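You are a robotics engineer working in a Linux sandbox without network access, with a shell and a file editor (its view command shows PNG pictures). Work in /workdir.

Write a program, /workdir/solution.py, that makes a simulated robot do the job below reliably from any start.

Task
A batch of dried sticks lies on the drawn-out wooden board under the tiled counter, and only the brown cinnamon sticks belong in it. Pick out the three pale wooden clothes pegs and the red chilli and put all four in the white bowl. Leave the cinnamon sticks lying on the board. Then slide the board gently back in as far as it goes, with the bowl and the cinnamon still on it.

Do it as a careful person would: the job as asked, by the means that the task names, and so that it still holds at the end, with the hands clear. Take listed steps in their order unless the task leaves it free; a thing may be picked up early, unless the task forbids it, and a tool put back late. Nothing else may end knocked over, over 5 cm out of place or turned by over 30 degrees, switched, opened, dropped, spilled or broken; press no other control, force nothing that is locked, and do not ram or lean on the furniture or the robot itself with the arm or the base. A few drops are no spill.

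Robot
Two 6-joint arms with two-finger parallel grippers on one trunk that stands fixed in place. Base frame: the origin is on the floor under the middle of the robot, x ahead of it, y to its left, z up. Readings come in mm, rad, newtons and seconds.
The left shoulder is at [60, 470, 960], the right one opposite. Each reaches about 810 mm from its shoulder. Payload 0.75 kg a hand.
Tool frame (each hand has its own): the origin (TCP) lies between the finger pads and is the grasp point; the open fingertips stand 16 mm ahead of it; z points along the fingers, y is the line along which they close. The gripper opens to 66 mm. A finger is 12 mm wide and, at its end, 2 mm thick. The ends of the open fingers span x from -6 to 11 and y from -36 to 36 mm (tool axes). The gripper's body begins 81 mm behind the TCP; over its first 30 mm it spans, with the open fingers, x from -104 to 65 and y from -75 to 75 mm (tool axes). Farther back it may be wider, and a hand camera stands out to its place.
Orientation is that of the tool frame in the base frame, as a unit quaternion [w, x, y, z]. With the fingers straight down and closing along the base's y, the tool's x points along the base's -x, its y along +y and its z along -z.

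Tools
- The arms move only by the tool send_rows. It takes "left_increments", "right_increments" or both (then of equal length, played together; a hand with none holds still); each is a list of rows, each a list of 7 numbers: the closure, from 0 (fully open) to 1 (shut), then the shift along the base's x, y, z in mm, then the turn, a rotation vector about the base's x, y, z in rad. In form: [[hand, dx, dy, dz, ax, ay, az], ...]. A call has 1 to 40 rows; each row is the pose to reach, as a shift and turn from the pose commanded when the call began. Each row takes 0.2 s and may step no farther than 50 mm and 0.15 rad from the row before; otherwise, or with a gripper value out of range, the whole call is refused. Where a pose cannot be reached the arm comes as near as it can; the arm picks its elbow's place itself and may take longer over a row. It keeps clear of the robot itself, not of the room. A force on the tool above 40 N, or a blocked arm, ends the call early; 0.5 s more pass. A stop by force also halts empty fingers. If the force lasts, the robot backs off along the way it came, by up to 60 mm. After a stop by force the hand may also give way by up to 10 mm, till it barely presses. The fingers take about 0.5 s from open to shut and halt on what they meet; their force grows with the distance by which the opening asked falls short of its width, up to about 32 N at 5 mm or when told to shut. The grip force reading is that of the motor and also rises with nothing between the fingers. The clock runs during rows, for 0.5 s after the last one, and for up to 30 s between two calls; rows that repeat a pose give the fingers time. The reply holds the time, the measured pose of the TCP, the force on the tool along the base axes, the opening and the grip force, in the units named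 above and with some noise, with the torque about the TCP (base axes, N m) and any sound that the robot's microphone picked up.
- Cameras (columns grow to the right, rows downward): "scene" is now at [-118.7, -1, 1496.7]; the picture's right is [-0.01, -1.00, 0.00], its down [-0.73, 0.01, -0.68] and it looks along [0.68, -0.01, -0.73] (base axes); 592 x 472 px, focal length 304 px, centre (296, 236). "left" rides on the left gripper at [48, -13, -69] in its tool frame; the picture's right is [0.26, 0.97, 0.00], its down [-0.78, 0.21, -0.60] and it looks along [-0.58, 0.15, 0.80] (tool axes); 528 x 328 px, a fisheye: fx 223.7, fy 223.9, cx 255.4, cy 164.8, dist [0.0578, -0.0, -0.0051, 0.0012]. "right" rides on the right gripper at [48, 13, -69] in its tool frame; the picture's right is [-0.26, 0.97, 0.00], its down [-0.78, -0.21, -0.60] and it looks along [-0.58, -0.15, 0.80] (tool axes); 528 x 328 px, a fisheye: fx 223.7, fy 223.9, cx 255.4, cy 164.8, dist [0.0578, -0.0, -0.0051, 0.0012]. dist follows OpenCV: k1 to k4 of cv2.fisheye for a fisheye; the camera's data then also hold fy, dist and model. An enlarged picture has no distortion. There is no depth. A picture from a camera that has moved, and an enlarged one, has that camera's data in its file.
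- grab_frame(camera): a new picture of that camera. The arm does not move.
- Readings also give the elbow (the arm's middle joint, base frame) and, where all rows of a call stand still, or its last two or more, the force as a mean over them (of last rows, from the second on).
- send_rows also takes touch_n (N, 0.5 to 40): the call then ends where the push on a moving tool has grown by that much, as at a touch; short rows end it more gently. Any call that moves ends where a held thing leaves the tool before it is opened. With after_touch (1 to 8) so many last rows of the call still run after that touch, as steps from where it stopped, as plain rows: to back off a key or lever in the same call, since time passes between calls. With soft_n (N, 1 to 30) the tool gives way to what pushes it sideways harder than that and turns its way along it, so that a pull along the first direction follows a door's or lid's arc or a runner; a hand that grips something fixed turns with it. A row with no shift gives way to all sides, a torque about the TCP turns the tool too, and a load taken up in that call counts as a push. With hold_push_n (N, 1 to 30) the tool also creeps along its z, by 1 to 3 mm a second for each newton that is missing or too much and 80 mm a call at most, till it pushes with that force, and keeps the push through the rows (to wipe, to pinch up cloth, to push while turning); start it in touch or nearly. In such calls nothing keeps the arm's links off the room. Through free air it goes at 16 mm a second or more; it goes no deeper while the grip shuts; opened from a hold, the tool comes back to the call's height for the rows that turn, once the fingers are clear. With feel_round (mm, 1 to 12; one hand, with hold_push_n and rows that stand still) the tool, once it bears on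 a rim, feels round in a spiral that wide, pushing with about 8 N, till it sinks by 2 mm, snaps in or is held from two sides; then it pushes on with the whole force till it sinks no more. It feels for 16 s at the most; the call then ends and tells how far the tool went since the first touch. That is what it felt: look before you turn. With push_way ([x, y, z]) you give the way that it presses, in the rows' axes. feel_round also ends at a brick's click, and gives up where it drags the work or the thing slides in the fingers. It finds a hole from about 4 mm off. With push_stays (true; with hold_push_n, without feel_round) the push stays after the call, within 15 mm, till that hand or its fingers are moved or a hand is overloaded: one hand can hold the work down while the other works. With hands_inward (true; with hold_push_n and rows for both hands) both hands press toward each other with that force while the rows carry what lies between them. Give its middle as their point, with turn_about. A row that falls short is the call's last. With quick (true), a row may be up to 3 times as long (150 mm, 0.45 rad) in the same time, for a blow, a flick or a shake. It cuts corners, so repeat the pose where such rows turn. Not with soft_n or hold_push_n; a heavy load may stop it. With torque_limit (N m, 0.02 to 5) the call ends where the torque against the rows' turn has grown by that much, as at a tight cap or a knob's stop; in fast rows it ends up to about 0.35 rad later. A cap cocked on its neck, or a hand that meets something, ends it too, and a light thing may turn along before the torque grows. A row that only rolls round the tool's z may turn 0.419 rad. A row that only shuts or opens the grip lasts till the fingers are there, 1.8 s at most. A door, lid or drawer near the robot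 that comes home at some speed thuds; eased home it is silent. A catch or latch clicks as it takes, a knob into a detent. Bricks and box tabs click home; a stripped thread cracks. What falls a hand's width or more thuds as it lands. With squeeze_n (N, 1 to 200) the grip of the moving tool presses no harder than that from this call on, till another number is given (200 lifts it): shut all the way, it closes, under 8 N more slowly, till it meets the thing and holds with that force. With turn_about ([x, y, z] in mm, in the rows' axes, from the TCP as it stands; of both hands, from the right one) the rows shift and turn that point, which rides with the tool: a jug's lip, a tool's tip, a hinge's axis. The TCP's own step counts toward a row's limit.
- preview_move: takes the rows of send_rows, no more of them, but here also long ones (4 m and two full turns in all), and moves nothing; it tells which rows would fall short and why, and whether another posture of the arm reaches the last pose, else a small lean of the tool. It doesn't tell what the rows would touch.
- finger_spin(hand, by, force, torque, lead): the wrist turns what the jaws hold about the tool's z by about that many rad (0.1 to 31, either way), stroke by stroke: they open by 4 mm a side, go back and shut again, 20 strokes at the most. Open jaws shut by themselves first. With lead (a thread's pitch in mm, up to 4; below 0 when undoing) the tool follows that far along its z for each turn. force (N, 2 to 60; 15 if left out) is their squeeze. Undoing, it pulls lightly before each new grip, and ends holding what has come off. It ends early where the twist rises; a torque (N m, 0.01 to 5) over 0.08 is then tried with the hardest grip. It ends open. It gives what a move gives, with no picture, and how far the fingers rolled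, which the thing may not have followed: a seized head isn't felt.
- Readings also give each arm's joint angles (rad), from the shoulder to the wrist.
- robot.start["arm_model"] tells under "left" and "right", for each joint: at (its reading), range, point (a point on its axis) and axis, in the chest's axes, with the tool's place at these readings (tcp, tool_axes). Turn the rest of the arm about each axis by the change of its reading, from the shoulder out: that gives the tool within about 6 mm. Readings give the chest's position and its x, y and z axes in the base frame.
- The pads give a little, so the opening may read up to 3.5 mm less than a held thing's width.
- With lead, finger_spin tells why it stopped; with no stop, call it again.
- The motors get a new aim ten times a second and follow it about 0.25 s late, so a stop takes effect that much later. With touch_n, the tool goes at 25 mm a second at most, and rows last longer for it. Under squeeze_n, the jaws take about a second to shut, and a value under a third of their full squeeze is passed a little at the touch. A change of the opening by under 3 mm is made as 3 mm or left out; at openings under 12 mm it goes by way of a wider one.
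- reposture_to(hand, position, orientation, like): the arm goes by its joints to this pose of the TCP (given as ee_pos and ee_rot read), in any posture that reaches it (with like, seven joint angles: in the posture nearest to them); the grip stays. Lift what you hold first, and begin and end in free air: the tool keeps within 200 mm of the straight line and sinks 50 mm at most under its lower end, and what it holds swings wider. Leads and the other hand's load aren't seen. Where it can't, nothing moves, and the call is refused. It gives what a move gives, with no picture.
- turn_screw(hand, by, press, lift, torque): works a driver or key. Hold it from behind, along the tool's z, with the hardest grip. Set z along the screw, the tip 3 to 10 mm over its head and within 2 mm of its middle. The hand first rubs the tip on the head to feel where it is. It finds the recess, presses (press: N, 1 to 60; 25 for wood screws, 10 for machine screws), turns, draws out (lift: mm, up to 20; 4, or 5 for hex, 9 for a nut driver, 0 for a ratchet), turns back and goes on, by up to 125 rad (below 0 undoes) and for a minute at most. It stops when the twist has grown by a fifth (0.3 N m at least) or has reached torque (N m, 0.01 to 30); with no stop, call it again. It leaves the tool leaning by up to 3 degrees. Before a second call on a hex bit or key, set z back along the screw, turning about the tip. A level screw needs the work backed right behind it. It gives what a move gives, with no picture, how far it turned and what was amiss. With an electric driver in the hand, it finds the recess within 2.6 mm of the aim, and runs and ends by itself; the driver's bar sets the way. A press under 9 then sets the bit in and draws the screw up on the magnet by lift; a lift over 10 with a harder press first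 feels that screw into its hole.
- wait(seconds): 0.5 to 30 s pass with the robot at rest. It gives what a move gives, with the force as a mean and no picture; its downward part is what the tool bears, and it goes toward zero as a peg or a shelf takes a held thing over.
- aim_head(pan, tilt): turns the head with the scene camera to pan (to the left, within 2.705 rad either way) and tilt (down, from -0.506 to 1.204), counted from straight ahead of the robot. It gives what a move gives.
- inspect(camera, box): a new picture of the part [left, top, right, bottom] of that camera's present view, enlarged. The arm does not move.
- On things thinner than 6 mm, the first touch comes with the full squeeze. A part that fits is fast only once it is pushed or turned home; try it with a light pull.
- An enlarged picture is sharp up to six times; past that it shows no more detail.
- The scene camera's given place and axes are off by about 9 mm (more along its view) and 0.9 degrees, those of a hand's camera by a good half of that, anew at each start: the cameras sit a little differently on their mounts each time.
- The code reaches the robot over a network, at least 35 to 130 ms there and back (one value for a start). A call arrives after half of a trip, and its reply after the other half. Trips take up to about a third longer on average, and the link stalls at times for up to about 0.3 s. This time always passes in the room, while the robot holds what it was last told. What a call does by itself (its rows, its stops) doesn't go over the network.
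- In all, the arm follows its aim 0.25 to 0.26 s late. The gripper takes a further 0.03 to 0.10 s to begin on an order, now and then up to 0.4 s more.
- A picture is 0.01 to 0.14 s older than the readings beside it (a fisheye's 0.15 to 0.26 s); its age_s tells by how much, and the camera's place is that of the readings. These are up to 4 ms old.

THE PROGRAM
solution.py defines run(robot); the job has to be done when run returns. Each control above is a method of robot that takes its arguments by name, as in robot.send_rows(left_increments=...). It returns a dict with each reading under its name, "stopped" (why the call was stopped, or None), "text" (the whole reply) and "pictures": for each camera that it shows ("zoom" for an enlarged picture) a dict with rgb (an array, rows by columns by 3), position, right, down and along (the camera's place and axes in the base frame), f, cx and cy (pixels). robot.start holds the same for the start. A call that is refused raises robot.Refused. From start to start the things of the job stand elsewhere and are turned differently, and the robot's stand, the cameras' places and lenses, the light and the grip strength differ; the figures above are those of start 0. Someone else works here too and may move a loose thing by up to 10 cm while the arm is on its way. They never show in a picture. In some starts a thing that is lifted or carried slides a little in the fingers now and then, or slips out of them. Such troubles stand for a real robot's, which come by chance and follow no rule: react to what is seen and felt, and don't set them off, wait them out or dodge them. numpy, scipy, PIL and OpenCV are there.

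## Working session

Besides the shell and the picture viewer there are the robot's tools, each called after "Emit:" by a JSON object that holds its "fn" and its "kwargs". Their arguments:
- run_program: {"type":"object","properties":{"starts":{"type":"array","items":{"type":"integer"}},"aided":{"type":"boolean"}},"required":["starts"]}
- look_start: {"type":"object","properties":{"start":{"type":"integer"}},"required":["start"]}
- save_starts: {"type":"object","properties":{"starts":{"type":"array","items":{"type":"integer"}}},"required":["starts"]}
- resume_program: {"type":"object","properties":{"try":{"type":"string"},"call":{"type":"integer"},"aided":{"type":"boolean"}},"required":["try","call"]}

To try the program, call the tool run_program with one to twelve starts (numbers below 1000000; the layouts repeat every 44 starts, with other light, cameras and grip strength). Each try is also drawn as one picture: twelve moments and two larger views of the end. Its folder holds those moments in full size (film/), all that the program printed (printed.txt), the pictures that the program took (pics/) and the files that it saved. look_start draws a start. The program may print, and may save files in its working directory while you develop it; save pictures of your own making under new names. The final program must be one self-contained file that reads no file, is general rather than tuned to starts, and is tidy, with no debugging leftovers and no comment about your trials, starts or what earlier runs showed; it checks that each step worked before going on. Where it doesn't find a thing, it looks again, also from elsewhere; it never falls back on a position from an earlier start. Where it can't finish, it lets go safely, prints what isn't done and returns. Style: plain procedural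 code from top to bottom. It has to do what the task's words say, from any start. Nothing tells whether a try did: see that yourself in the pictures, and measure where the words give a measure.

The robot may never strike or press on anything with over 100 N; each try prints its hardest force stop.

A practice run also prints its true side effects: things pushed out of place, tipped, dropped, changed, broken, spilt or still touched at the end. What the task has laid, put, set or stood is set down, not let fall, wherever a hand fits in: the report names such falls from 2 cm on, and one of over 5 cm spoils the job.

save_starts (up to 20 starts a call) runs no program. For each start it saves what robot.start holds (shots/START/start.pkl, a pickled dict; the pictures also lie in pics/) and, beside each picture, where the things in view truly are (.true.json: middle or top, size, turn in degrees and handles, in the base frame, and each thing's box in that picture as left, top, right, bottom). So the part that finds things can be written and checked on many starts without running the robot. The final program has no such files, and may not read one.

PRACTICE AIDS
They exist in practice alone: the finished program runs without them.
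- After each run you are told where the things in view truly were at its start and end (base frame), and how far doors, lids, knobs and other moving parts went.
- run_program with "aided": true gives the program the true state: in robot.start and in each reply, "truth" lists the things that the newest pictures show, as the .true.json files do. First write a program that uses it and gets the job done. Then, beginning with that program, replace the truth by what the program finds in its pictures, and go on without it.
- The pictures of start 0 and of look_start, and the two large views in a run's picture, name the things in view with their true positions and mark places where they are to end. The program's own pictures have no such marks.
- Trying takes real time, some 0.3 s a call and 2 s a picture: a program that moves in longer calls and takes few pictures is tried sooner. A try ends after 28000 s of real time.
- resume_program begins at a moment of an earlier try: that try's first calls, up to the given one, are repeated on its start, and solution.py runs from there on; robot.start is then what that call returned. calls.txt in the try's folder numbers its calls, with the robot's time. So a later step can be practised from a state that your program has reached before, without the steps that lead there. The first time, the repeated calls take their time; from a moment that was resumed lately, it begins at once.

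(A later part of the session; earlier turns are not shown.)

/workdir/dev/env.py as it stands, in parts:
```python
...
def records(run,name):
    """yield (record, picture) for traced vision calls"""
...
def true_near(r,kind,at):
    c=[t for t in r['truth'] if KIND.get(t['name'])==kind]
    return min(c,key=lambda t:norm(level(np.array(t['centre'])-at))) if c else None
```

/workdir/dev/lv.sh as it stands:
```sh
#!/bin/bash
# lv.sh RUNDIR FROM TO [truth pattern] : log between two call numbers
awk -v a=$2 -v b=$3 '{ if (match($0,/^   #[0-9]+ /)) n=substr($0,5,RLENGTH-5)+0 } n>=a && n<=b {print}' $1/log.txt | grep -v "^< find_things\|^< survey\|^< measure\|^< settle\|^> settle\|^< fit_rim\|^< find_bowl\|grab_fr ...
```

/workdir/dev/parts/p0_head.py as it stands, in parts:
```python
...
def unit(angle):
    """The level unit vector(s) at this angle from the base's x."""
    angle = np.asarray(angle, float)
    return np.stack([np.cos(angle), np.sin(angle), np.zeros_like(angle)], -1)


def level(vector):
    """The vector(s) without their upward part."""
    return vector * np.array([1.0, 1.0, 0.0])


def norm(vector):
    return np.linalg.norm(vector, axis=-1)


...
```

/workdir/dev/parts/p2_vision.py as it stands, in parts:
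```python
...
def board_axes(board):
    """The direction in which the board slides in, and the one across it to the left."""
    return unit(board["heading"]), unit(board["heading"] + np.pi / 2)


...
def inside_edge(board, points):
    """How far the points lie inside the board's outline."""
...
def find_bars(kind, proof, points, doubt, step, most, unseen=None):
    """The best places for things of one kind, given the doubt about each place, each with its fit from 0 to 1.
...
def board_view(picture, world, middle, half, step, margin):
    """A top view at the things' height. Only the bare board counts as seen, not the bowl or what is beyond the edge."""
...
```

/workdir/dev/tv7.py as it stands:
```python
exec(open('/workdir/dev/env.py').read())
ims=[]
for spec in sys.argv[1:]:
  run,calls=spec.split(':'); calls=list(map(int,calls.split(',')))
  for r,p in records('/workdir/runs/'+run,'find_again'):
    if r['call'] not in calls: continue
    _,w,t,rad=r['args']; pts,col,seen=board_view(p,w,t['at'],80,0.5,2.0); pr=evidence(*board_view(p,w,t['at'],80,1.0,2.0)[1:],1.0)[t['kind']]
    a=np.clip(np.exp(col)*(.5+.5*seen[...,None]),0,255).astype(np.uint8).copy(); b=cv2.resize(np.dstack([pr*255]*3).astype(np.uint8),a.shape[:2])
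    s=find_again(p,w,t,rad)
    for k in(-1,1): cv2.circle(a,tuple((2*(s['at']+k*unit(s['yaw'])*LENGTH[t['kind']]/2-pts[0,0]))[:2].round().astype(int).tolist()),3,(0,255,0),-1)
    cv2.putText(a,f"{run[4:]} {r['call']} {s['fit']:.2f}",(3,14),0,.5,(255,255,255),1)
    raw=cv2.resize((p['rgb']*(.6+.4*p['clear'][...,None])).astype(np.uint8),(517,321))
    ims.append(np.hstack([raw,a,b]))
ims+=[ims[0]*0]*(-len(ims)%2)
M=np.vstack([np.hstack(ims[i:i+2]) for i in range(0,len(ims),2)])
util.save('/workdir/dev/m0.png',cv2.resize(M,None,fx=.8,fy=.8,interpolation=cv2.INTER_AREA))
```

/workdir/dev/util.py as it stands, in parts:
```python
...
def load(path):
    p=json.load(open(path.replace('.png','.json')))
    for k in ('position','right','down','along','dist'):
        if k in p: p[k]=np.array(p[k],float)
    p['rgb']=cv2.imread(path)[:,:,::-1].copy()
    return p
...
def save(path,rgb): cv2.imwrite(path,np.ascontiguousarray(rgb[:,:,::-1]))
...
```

```bash
cd /workdir; for s in "98 44 53" "64 80 85"; do set -- $s; echo "== $1"; W=210 dev/lv.sh runs/024_start$1 $2 $3; done; for s in "91 45 49" "60 10 14" "60 46 50" "61 8 12" "68 11 15"; do set -- $s; echo "== $1"; W=250 dev/lv.sh runs/024_start$1 $2 $3 | grep -v "^ #" | cut -c1-170; done
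```

```text
== 98
 #44 t69 l n4 d[ 0.5 2.9 -12. ] a[0.1 0.2 0.2] -> [471.9 194.8 824.5] F[-8.1 4.2 4.1] op46.2 g0.1 
 #45 t70 l n3 d[-2. 1.1 -8.7] a[-0.1 -0.1 0.3] -> [473.6 193.9 819.6] F[ 3.8 -3.2 7. ] op46.2 g0.1 
 #46 t71 l n3 d[-3.7 2. -6.7] a[0.6 0.9 0.1] -> [473.6 194. 818.4] F[ 8.8 -5.7 12.2] op46.2 g0.1 
 #47 t73 l n3 d[-3.7 1.9 -6.3] a[0.7 0.9 0. ] -> [473.5 194. 818.2] F[ 2.5 -0.8 13.2] op46.2 g0.0 
 #48 t74 l n1 d[ 0. 0. 11.6] a[0. 0. 0.] -> [470.7 195.8 818.5] F[ 6.1 -3.2 4.1] op46.2 g0.1 
< lower 15.75
 #49 t77 l n7 d[0. 0. 0.] a[0. 0. 0.] -> [469.9 201.4 817.8] F[ 9. -2.3 9.4] op0.0 g25.8 
< shut 0.00
 #50 t79 l n3 d[0. 0. 0.] a[0. 0. 0.] -> [469.2 200.1 818.6] F[-3.7 1.2 -0.8] op45.5 g0.1 
< pick None
 #51 t82 l n10 d[-20.1 13.3 120.5] a[0. 0. 0.] -> [442.5 214.3 917. ] F[ 0. -0.1 -9.6] op45.5 g0.0 
 #52 t85 l n11 d[-192.5 225.7 193. ] a[ 5.3 15.8 35.6] -> [ 257. 433.9 1127.6] F[10.4 -3.6 8.2] op45.5 g0.1 
 TRUTH chilli[617, 28, 810]-38.0 bowl[616, 31, 830]-59.0 peg[420, 127, 805]113.0 peg[533, 162, 805]-33.0 peg[588, -151, 805]93.0 board[693, 180, 786]199.0
< choose [11.51, {kind=peg at=[535.2 155.7 806. ] yaw=-0.58 fit=0.81 tried=[]}, {hand=left position=[530.7 158.7 816.7] rotation=(-33, 20, 0) opening=46.00 offset=0.00 cost=0.00}, True]
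> close_in [{kind=peg at=[535.2 155.7 806. ] yaw=-0.58 fit=0.81 tried=[]}, {hand=left position=[530.7 158.7 816.7] rotation=(-33, 20, 0) opening=46.00 offset=0.00 cost=0.00}]
== 64
 #80 t120 r n1 d[0. 0. 7.3] a[0. 0. 0.] -> [ 615.9 -191. 821.2] F[-11.3 -7.1 5.2] op46.4 g0.9 
< lower 18.45
 #81 t123 r n7 d[0. 0. 0.] a[0. 0. 0.] -> [ 614.8 -189.2 820.8] F[-4.1 -3. 6.4] op11.3 g20.7 
< shut 11.30
< plan_lift [-24. 41.6 0. ]
 #82 t126 r n11 d[-24. 41.6 124. ] a[0. 0. 0.] -> [ 589.5 -151. 931. ] F[-23.2 -17.6 -6.4] op11.3 g20.3 
< pick {kind=peg middle=[8.6 0. 8.2] axis=[-0.9 0. 0.3] ends=[[ 45.2 0. -5.4]
 [-27.9 0. 21.9]]}
> put_in_bowl [right, {kind=peg middle=[8.6 0. 8.2] axis=[-0.9 0. 0.3] ends=[[ 45.2 0. -5.4]
 [-27.9 0. 21.9]]}]
 #83 t128 r n11 d[-80.5 84.8 24.7] a[ 1.2 -0.8 51.4] -> [ 576.6 -133.9 919.9] F[-24.6 -18.1 -6. ] op11.3 g20.5 stopped in row 4 (right hand): the force on the tool passed its limit at 40 N (the readings are fro
 #84 t130 r n9 d[-67.6 67.7 35.8] a[ 2.7 -2.3 41.7] -> [512. -67.2 936.3] F[25.5 21.8 1.9] op11.3 g20.0 
 TRUTH chilli[528, -54, 810]45.0 bowl[527, -53, 830]-45.0 peg[504, -75, 845]42.0T32 peg[576, 85, 805]-131.0 peg[502, -85, 921]42.0T4 board[728, 144, 786]199.9 stick[640, -152, 804]-45.0 stick[675, -117, 804]-45
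< sight_bowl [525.5 -49.1 867.7]
== 91
< find_again {kind=peg at=[431.7 116.8 806. ] yaw=0.38 fit=0.71}
 TRUTH chilli[556, -25, 810]-140.0 bowl[557, -28, 830]145.0 peg[436, 53, 805]15.0 peg[554, 187, 805]-45.0 peg[695, -170, 805]140.0 board[728, 144, 786]200.0 stick[731, -6
< find_again {kind=peg at=[435.7 138.8 806. ] yaw=1.39 fit=0.01}
< close_in None
 TRUTH chilli[556, -25, 810]-140.0 bowl[557, -28, 830]145.0 peg[436, 53, 805]15.0 peg[554, 187, 805]-45.0 peg[695, -170, 805]140.0 board[728, 144, 786]200.0
== 60
< find_again {kind=chilli at=[514. 162.3 806. ] yaw=-1.05 fit=0.71}
 TRUTH chilli[569, 139, 806]-62.0 bowl[573, -6, 830]45.0 peg[431, 140, 805]-144.0 peg[576, 208, 805]-45.0 peg[672, -114, 805]79.0 board[763, 179, 786]200.0 stick[752, -40
< find_again {kind=chilli at=[514. 162.3 806. ] yaw=-1.05 fit=0.00 tried=[]}
< close_in None
 TRUTH chilli[569, 139, 806]-62.0 bowl[573, -6, 830]45.0 peg[431, 140, 805]-144.0 peg[576, 208, 805]-45.0 peg[672, -114, 805]79.0 board[763, 179, 786]200.0
== 60
< choose [11.08, {kind=peg at=[428.6 137.5 806. ] yaw=0.63 fit=0.73 tried=[]}, {hand=left position=[424.1 134.3 816.7] rotation=(36, 20, 0) opening=46.00 offset=0.00 cost
> close_in [{kind=peg at=[428.6 137.5 806. ] yaw=0.63 fit=0.73 tried=[]}, {hand=left position=[424.1 134.3 816.7] rotation=(36, 20, 0) opening=46.00 offset=0.00 cost=0.00
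 TRUTH chilli[566, -15, 810]-50.0 bowl[569, -9, 830]39.0 peg[431, 140, 805]-144.0 peg[576, 208, 805]-45.0 peg[673, -114, 805]79.0 board[763, 179, 786]199.9 stick[752, -40
< find_again {kind=peg at=[401.8 137.5 806. ] yaw=-1.55 fit=0.39}
< close_in None
 TRUTH chilli[566, -15, 810]-50.0 bowl[569, -9, 830]39.0 peg[431, 140, 805]-144.0 peg[576, 208, 805]-45.0 peg[673, -114, 805]79.0 board[763, 179, 786]199.9
< choose [11.08, {kind=peg at=[575.9 209.4 806. ] yaw=-0.79 fit=0.72 tried=[]}, {hand=left position=[572. 213.3 816.7] rotation=(-45, 20, 0) opening=46.00 offset=0.00 cos
> close_in [{kind=peg at=[575.9 209.4 806. ] yaw=-0.79 fit=0.72 tried=[]}, {hand=left position=[572. 213.3 816.7] rotation=(-45, 20, 0) opening=46.00 offset=0.00 cost=0.0
== 61
< find_again {kind=chilli at=[394.7 38.1 806. ] yaw=-1.35 fit=0.83}
 TRUTH chilli[429, -3, 806]-82.0 bowl[584, 27, 830]43.0 peg[468, 161, 805]38.0 peg[561, 193, 805]-45.0 peg[619, -132, 805]46.0 board[728, 144, 786]200.0 stick[738, -54, 8
< find_again {kind=chilli at=[394.7 38.1 806. ] yaw=-1.35 fit=0.00 tried=[]}
< close_in None
 TRUTH chilli[429, -3, 806]-82.0 bowl[584, 27, 830]43.0 peg[468, 161, 805]38.0 peg[561, 193, 805]-45.0 peg[619, -132, 805]46.0 board[728, 144, 786]200.0
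== 68
 TRUTH chilli[399, 105, 806]-61.0 bowl[510, -70, 830]-58.0 peg[599, 81, 805]-160.0 peg[536, 168, 805]-45.0 peg[647, -118, 805]77.0 board[728, 144, 786]200.0 stick[713, -7
< find_again {kind=chilli at=[410.4 83.4 806. ] yaw=-0.94 fit=0.43}
< close_in None
```

```bash
cd /workdir/dev; python3 - <<'EOF'
import pickle,glob,numpy as np
for run in sorted(glob.glob('/workdir/runs/024_*')):
    R=[r for r in pickle.load(open(run+'/rec.pkl','rb'))['rec'] if r['name']=='find_again']
    print(run[-8:],' '.join(f"{r['call']}{r['result']['kind'][0]}{r['result']['fit']:.2f}" for r in R if r['result']['fit']<.55), '| n',len(R))
EOF
python3 tv7.py 024_start60:48 024_start68:13
```

```text
start106  | n 12
_start56 8c0.51 10c0.50 12c0.52 40p0.03 | n 14
_start57 8c0.53 10c0.54 | n 12
_start59 8c0.46 44p0.42 | n 12
_start60 12c0.00 48p0.39 | n 16
_start61 10c0.00 44p0.39 46p0.39 48p0.34 | n 14
_start63  | n 12
_start64  | n 12
_start66 8c0.49 10c0.48 12c0.43 | n 12
_start68 13c0.43 52p0.54 | n 15
_start91 47p0.01 119p0.50 | n 15
_start98 42p0.42 137p0.52 | n 15
```

View /workdir/dev/m0.png

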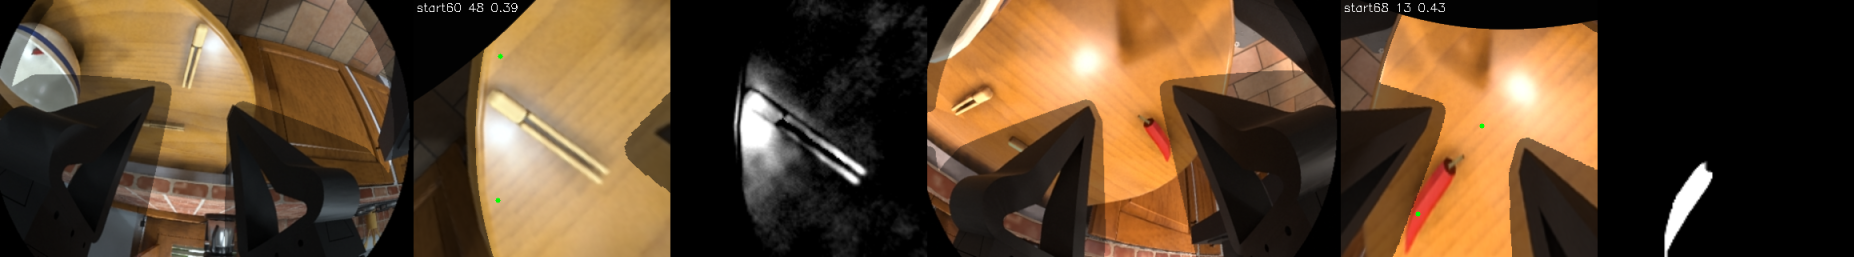

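```bash
cd /workdir/dev; python3 tv7.py 024_start61:44,46,48 024_start59:44 024_start98:42 024_start91:119
```

```text
(no output)
```

View /workdir/dev/m0.png

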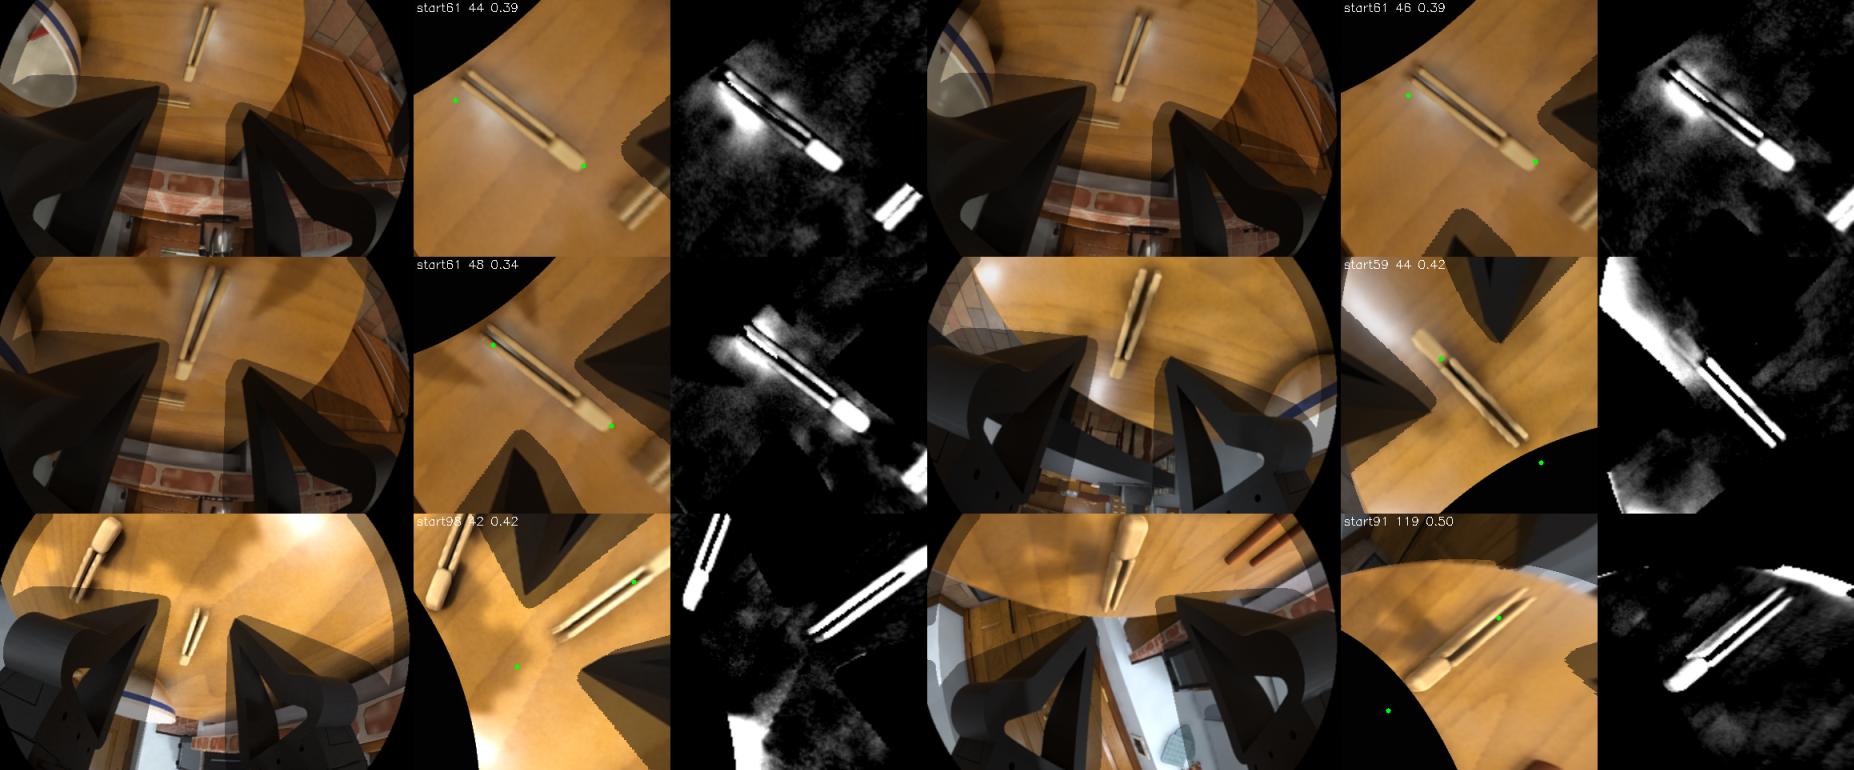

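```bash
cd /workdir/dev; cat > tv12.py <<'EOF'
exec(open('/workdir/dev/env.py').read())
# colour scatter of peg / glare pixels
def against(value,seen,step):
    value = np.where(seen, value - np.median(value[seen]), 0.0)
    coarse = np.clip(value * 200 + 128, 0, 255).astype(np.uint8)
    return (value - (cv2.medianBlur(coarse, 2 * int(24 / step) + 1) - 128.0) / 200) * seen
ims=[]
for spec in sys.argv[1:]:
  run,calls=spec.split(':'); calls=list(map(int,calls.split(',')))
  for r,p in records('/workdir/runs/'+run,'find_again'):
    if r['call'] not in calls: continue
    _,w,t,rad=r['args']; pts,col,seen=board_view(p,w,t['at'],80,1.0,2.0)
    R,G,B=np.moveaxis(col,-1,0); A=lambda v:against(v,seen,1.0)
    pale=A(G-R); rud=-A(G-.7*R-.3*B); e=np.exp(col)
    hue=A((e[...,1]-e[...,2])/np.maximum(e[...,0]-e[...,2],15))
    disc=cv2.getStructuringElement(cv2.MORPH_ELLIPSE,(17,17))
    top=cv2.morphologyEx(np.maximum(pale,0).astype(np.float32),cv2.MORPH_TOPHAT,disc)
    g=lambda v:np.dstack([np.clip(v*255,0,255)]*3).astype(np.uint8)
    ims.append(np.hstack([np.clip(e,0,255).astype(np.uint8),g(.5+pale/.4),g(.5-rud/.3),g(.5+hue/.4),g(top/.1),g(np.minimum(pale/.1,hue/.06)),g(np.minimum(pale/.1,-rud/.04+.3))]))
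util.save('/workdir/dev/m0.png',np.vstack(ims))
EOF
python3 tv12.py 024_start61:44,48 024_start59:44 024_start60:48 024_start91:119 024_start98:42,137 024_start68:52
```

```text
(no output)
```

View /workdir/dev/m0.png

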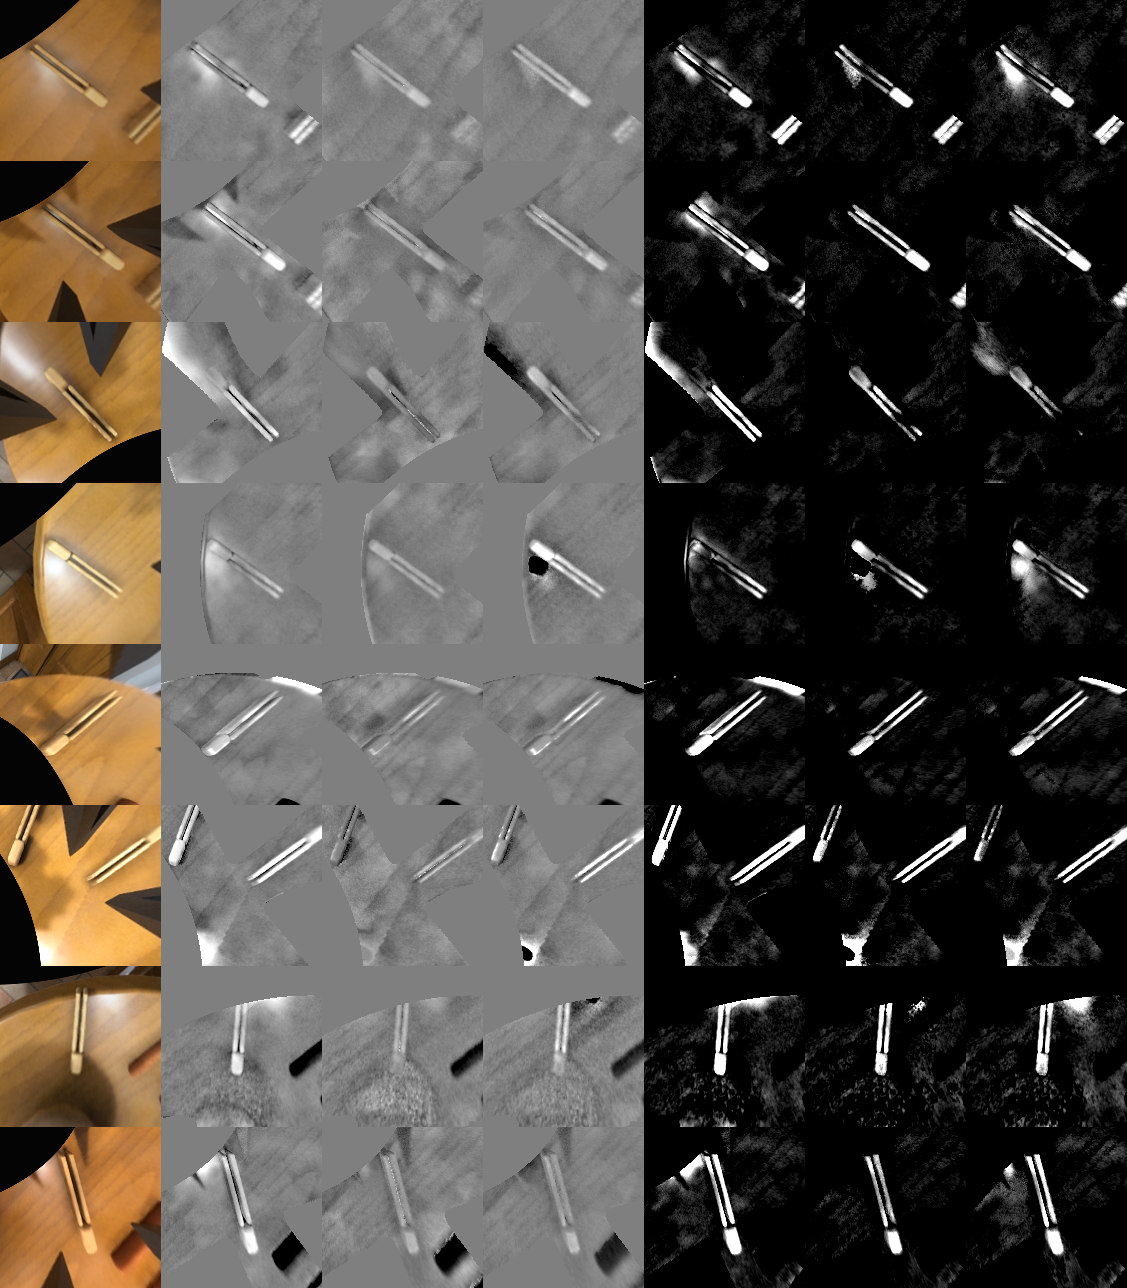

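```bash
cd /workdir/dev; cat > tv13.py <<'EOF'
exec(open('/workdir/dev/env.py').read())
from multiprocessing import Pool
def against(value,seen,step):
    value = np.where(seen, value - np.median(value[seen]), 0.0)
    coarse = np.clip(value * 200 + 128, 0, 255).astype(np.uint8)
    return (value - (cv2.medianBlur(coarse, 2 * int(24 / step) + 1) - 128.0) / 200) * seen
def variants(col,seen,step):
    R,G,B=np.moveaxis(col,-1,0); A=lambda v:against(v,seen,step); e=np.exp(col)
    pale=A(G-R); rud=-A(G-.7*R-.3*B); lit=A(G)>-.35
    hue=A((e[...,1]-e[...,2])/np.maximum(e[...,0]-e[...,2],15))
    c=lambda v:np.clip(v,0,1); cl=lambda v:cv2.morphologyEx(v.astype(np.float32),cv2.MORPH_CLOSE,cv2.getStructuringElement(cv2.MORPH_ELLIPSE,(2*int(3/step)+1,)*2))
    v0=c(pale/.1)*(rud<.08)*lit
    v1=c(np.minimum(pale/.1,hue/.06))*lit
    v2=c(np.minimum(pale/.1,hue/.04))*lit
    v3=c(np.minimum(pale/.06+.2,hue/.05))*lit
    return [v0,cl(v0),v1,cl(v1),cl(v2),cl(v3)]
def job(run):
    out=[]
    for r,p in records(run,'find_again'):
        _,w,t,rad=r['args']
        if t['kind']!='peg': continue
        q=true_near(r,'peg',t['at'])
        if q is None or norm(level(np.array(q['centre'])-t['at']))>35: continue
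        pts,col,seen=board_view(p,w,t['at'],rad+70,1.0,2.0); d=norm(pts-t['at'])
        F=[find_bars('peg',v,pts,np.maximum(d-22,0)/100+(d>rad),1.0,1,unseen=~seen)[0] for v in variants(col,seen,1.0)]
        out.append((run[14:],r['call'],[(f['fit'],*f['at'][:2],f['yaw']) for f in F],np.radians(q['yaw'])))
    return out
if __name__=='__main__':
    R=sum(Pool(2).map(job,sorted(glob.glob('/workdir/runs/02[1234]_*'))),[])
    pickle.dump(R,open('/tmp/fa.pkl','wb'))
    a=np.array([x[2] for x in R]); ty=np.array([x[3] for x in R]); print(a.shape)
    med=np.median(a[:,:,1:3],1)
    for k in range(a.shape[1]):
        dy=np.degrees((a[:,k,3]-ty+np.pi/2)%np.pi-np.pi/2); d=a[:,k,1:3]-med
        ac=np.abs((d*unit(ty+np.pi/2)[:,:2]).sum(1)); al=np.abs((d*unit(ty)[:,:2]).sum(1))
        print(k,'fit',np.percentile(a[:,k,0],[0,1,3,10,50,90]).round(2).tolist(),'yaw',np.percentile(abs(dy),[50,90,99,100]).round(1).tolist(),'across',np.percentile(ac,[90,99,100]).round(1).tolist(),'along',np.percentile(al,[90,99,100]).round(1).tolist())
EOF
time python3 tv13.py
```

```text
(389, 6, 4)
0 fit [0.13, 0.37, 0.48, 0.56, 0.75, 0.81] yaw [1.6, 4.3, 11.2, 41.4] across [0.6, 4.4, 14.3] along [6.0, 20.6, 26.6]
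1 fit [0.29, 0.38, 0.59, 0.71, 0.89, 0.94] yaw [1.5, 3.9, 9.7, 17.8] across [0.6, 2.7, 14.4] along [3.5, 15.8, 19.7]
2 fit [0.18, 0.4, 0.47, 0.52, 0.68, 0.78] yaw [1.6, 4.0, 9.5, 15.3] across [0.4, 1.3, 4.3] along [4.3, 18.8, 32.2]
3 fit [0.22, 0.53, 0.58, 0.68, 0.86, 0.93] yaw [1.5, 4.0, 8.6, 12.7] across [0.2, 0.9, 2.6] along [1.7, 13.6, 19.8]
4 fit [0.33, 0.55, 0.64, 0.76, 0.89, 0.94] yaw [1.4, 4.0, 9.0, 13.7] across [0.2, 1.0, 2.1] along [1.4, 11.6, 14.5]
5 fit [0.43, 0.55, 0.62, 0.71, 0.84, 0.91] yaw [1.5, 4.0, 9.6, 13.8] across [0.4, 0.9, 2.6] along [2.5, 13.5, 19.2]
real	3m22.863s
user	6m28.089s
sys	0m4.029s
```

```bash
cd /workdir/dev; cat > tv14.py <<'EOF'
exec(open('/workdir/dev/tv13.py').read().split('def job')[0])
def job(run):
    out=[]; n=0
    for r,p in records(run,'find_things'):
        _,w,m=r['args']; n+=1
        if r['hand']!='zoom' or (n>5 and n%3): continue
        pts,col,seen=board_view(p,w,w["front"] + 230.0 * board_axes(w)[0],390,1.5,m)
        V=variants(col,seen,1.5)
        for k in (0,3,4):
          for t in find_bars('peg',V[k],pts,1.0*(inside_edge(w,pts)<0),1.5,5):
            q=true_near(r,'peg',t['at'])
            d=norm(level(np.array(q['centre'])-t['at'])) if q else 999
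            ok=d<45 and q['centre'][2]<815 and norm(level(np.array(q['centre'])-w['bowl']))>55 and abs(np.sin(np.radians(q['yaw'])-t['yaw']))<.3
            out.append((k,ok,t['fit'],run[14:],r['call'],round(float(inside_edge(w,t['at']))),round(norm(level(t['at']-w['bowl'])))))
    for r,p in records(run,'find_again'):
        _,w,t,rad=r['args']
        q=true_near(r,'peg',t['at'])
        if t['kind']=='peg' and q is not None and norm(level(np.array(q['centre'])-t['at']))<45: continue
        pts,col,seen=board_view(p,w,t['at'],rad+70,1.0,2.0); d=norm(pts-t['at'])
        if q is not None and t['kind']!='peg' and norm(level(np.array(q['centre'])-t['at']))<rad+60: continue
        V=variants(col,seen,1.0)
        for k in (0,3,4):
            f=find_bars('peg',V[k],pts,np.maximum(d-22,0)/100+(d>rad),1.0,1,unseen=~seen)[0]
            out.append((10+k,False,f['fit'],run[14:],r['call'],0,0))
    return out
if __name__=='__main__':
    R=sum(Pool(2).map(job,sorted(glob.glob('/workdir/runs/02[134]_*'))),[])
    pickle.dump(R,open('/tmp/ft.pkl','wb'))
    for k in (0,3,4,10,13,14):
        T=sorted([x for x in R if x[0]==k and x[1]],key=lambda x:x[2]); F=sorted([x for x in R if x[0]==k and not x[1]],key=lambda x:-x[2])
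        if T: print(k,'true',len(T),np.percentile([x[2] for x in T],[1,3,10,50]).round(2).tolist(),[(round(x[2],2),*x[3:]) for x in T[:7]])
        print(k,'false',len(F),np.percentile([x[2] for x in F],[50,90,97]).round(2).tolist(),[(round(x[2],2),*x[3:]) for x in F[:12]])
EOF
time python3 tv14.py
```

```text
0 true 464 [-0.03, -0.02, 0.01, 0.67] [(-0.07, '023_start62', 114, 44, 187), (-0.04, '023_start48', 131, 139, 154), (-0.04, '023_start76', 109, 103, 153), (-0.04, '023_start76', 80, 104, 152), (-0.04, '023_start48', 130, 139, 154), (-0.03, '024_start61', 6, 218, 132), (-0.03, '021_start88', 64, 218, 116)]
0 false 961 [0.07, 0.19, 0.22] [(0.28, '021_start82', 225, 6, 206), (0.27, '024_start66', 127, 107, 365), (0.27, '024_start66', 39, 109, 262), (0.25, '021_start51', 245, 6, 187), (0.25, '024_start66', 128, 108, 366), (0.25, '021_start86', 258, 6, 196), (0.24, '023_start48', 185, 9, 339), (0.24, '023_start48', 131, 9, 302), (0.24, '023_start50', 62, 8, 344), (0.24, '023_start48', 185, 8, 213), (0.24, '024_start66', 103, 108, 258), (0.24, '023_start48', 130, 9, 302)]
3 true 463 [-0.02, -0.01, 0.02, 0.74] [(-0.05, '024_start60', 112, 20, 186), (-0.04, '023_start55', 67, 104, 218), (-0.03, '023_start48', 106, 139, 153), (-0.03, '024_start56', 71, 109, 204), (-0.02, '024_start61', 71, 218, 133), (-0.02, '024_start57', 71, 102, 222), (-0.02, '023_start76', 80, 110, 141)]
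3 false 962 [0.06, 0.17, 0.19] [(0.24, '023_start46', 117, 69, 137), (0.23, '021_start86', 121, 9, 192), (0.22, '023_start76', 185, 8, 184), (0.22, '021_start86', 258, 8, 194), (0.22, '023_start55', 122, 8, 186), (0.21, '023_start111', 107, 8, 165), (0.21, '023_start48', 185, 7, 183), (0.21, '023_start55', 94, 8, 189), (0.21, '023_start48', 106, 7, 255), (0.21, '024_start68', 199, 5, 179), (0.21, '023_start76', 162, 8, 217), (0.21, '021_start86', 168, 132, 165)]
4 true 463 [-0.02, -0.01, 0.02, 0.82] [(-0.05, '023_start48', 106, 138, 152), (-0.04, '023_start55', 67, 104, 218), (-0.03, '024_start56', 71, 109, 204), (-0.02, '023_start76', 80, 110, 141), (-0.02, '021_start53', 64, 109, 196), (-0.02, '024_start57', 71, 102, 222), (-0.02, '024_start61', 71, 217, 134)]
4 false 962 [0.06, 0.18, 0.21] [(0.28, '023_start46', 117, 72, 134), (0.25, '021_start86', 258, 7, 194), (0.24, '023_start48', 185, 7, 183), (0.24, '021_start86', 121, 9, 193), (0.24, '023_start48', 106, 7, 255), (0.24, '023_start48', 130, 7, 195), (0.24, '023_start48', 188, 7, 182), (0.24, '023_start111', 107, 8, 171), (0.23, '021_start51', 245, 6, 180), (0.23, '021_start82', 225, 6, 178), (0.23, '023_start76', 185, 8, 184), (0.23, '023_start55', 122, 8, 186)]
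10 false 68 [0.05, 0.26, 0.5] [(0.82, '021_start86', 42, 0, 0), (0.54, '021_start65', 39, 0, 0), (0.5, '023_start48', 8, 0, 0), (0.42, '024_start98', 42, 0, 0), (0.37, '024_start57', 13, 0, 0), (0.33, '024_start57', 10, 0, 0), (0.27, '024_start66', 12, 0, 0), (0.26, '024_start68', 8, 0, 0), (0.24, '021_start49', 12, 0, 0), (0.23, '024_start66', 8, 0, 0), (0.21, '021_start65', 42, 0, 0), (0.2, '024_start98', 10, 0, 0)]
13 false 68 [0.05, 0.24, 0.49] [(0.9, '021_start86', 42, 0, 0), (0.56, '024_start98', 42, 0, 0), (0.49, '021_start65', 39, 0, 0), (0.38, '024_start68', 10, 0, 0), (0.36, '024_start57', 13, 0, 0), (0.3, '021_start65', 42, 0, 0), (0.28, '024_start68', 8, 0, 0), (0.22, '023_start46', 10, 0, 0), (0.22, '024_start98', 10, 0, 0), (0.19, '023_start58', 12, 0, 0), (0.18, '021_start49', 12, 0, 0), (0.17, '023_start58', 10, 0, 0)]
14 false 68 [0.06, 0.3, 0.57] [(0.92, '021_start86', 42, 0, 0), (0.58, '021_start65', 39, 0, 0), (0.57, '024_start98', 42, 0, 0), (0.41, '021_start65', 42, 0, 0), (0.39, '024_start68', 10, 0, 0), (0.37, '024_start57', 10, 0, 0), (0.34, '024_start57', 13, 0, 0), (0.28, '024_start68', 8, 0, 0), (0.23, '021_start49', 12, 0, 0), (0.22, '023_start46', 10, 0, 0), (0.22, '024_start98', 10, 0, 0), (0.19, '023_start58', 12, 0, 0)]
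real	3m34.781s
user	6m35.335s
sys	0m1.438s
```

```bash
cd /workdir/dev; python3 - <<'EOF'
import pickle,numpy as np
R=pickle.load(open('/tmp/ft.pkl','rb'))
for k in (0,4):
    T=sorted([x for x in R if x[0]==k and x[1] and x[2]>.17],key=lambda x:x[2]); print(k,len(T),np.percentile([x[2] for x in T],[1,3,10,50]).round(2),[(round(x[2],2),*x[3:]) for x in T[:16]])
EOF
```

```text
0 400 [0.35 0.5  0.62 0.69] [(0.3, '023_start46', 117, 74, 133), (0.3, '023_start46', 118, 115, 111), (0.33, '024_start56', 124, 142, 130), (0.34, '024_start66', 128, 79, 106), (0.35, '024_start66', 127, 80, 105), (0.45, '021_start82', 94, 19, 223), (0.45, '021_start82', 6, 19, 222), (0.45, '021_start82', 112, 20, 204), (0.47, '021_start82', 66, 20, 222), (0.47, '023_start45', 6, 27, 147), (0.48, '021_start82', 37, 20, 219), (0.49, '024_start56', 178, 168, 174), (0.5, '023_start45', 38, 27, 147), (0.53, '023_start55', 6, 45, 178), (0.53, '023_start55', 34, 45, 180), (0.55, '021_start49', 36, 36, 180)]
4 399 [0.41 0.64 0.7  0.84] [(0.31, '023_start46', 118, 77, 132), (0.37, '024_start66', 128, 79, 106), (0.37, '024_start56', 124, 166, 115), (0.38, '024_start66', 127, 80, 106), (0.41, '023_start45', 6, 31, 140), (0.45, '023_start45', 38, 25, 151), (0.62, '023_start54', 113, 36, 133), (0.62, '023_start55', 6, 43, 180), (0.63, '021_start53', 35, 137, 210), (0.63, '021_start53', 123, 137, 196), (0.63, '023_start54', 114, 36, 132), (0.64, '021_start53', 142, 137, 196), (0.64, '024_start98', 134, 34, 135), (0.64, '021_start53', 92, 137, 211), (0.64, '021_start53', 6, 137, 198), (0.65, '021_start53', 64, 137, 211)]
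```

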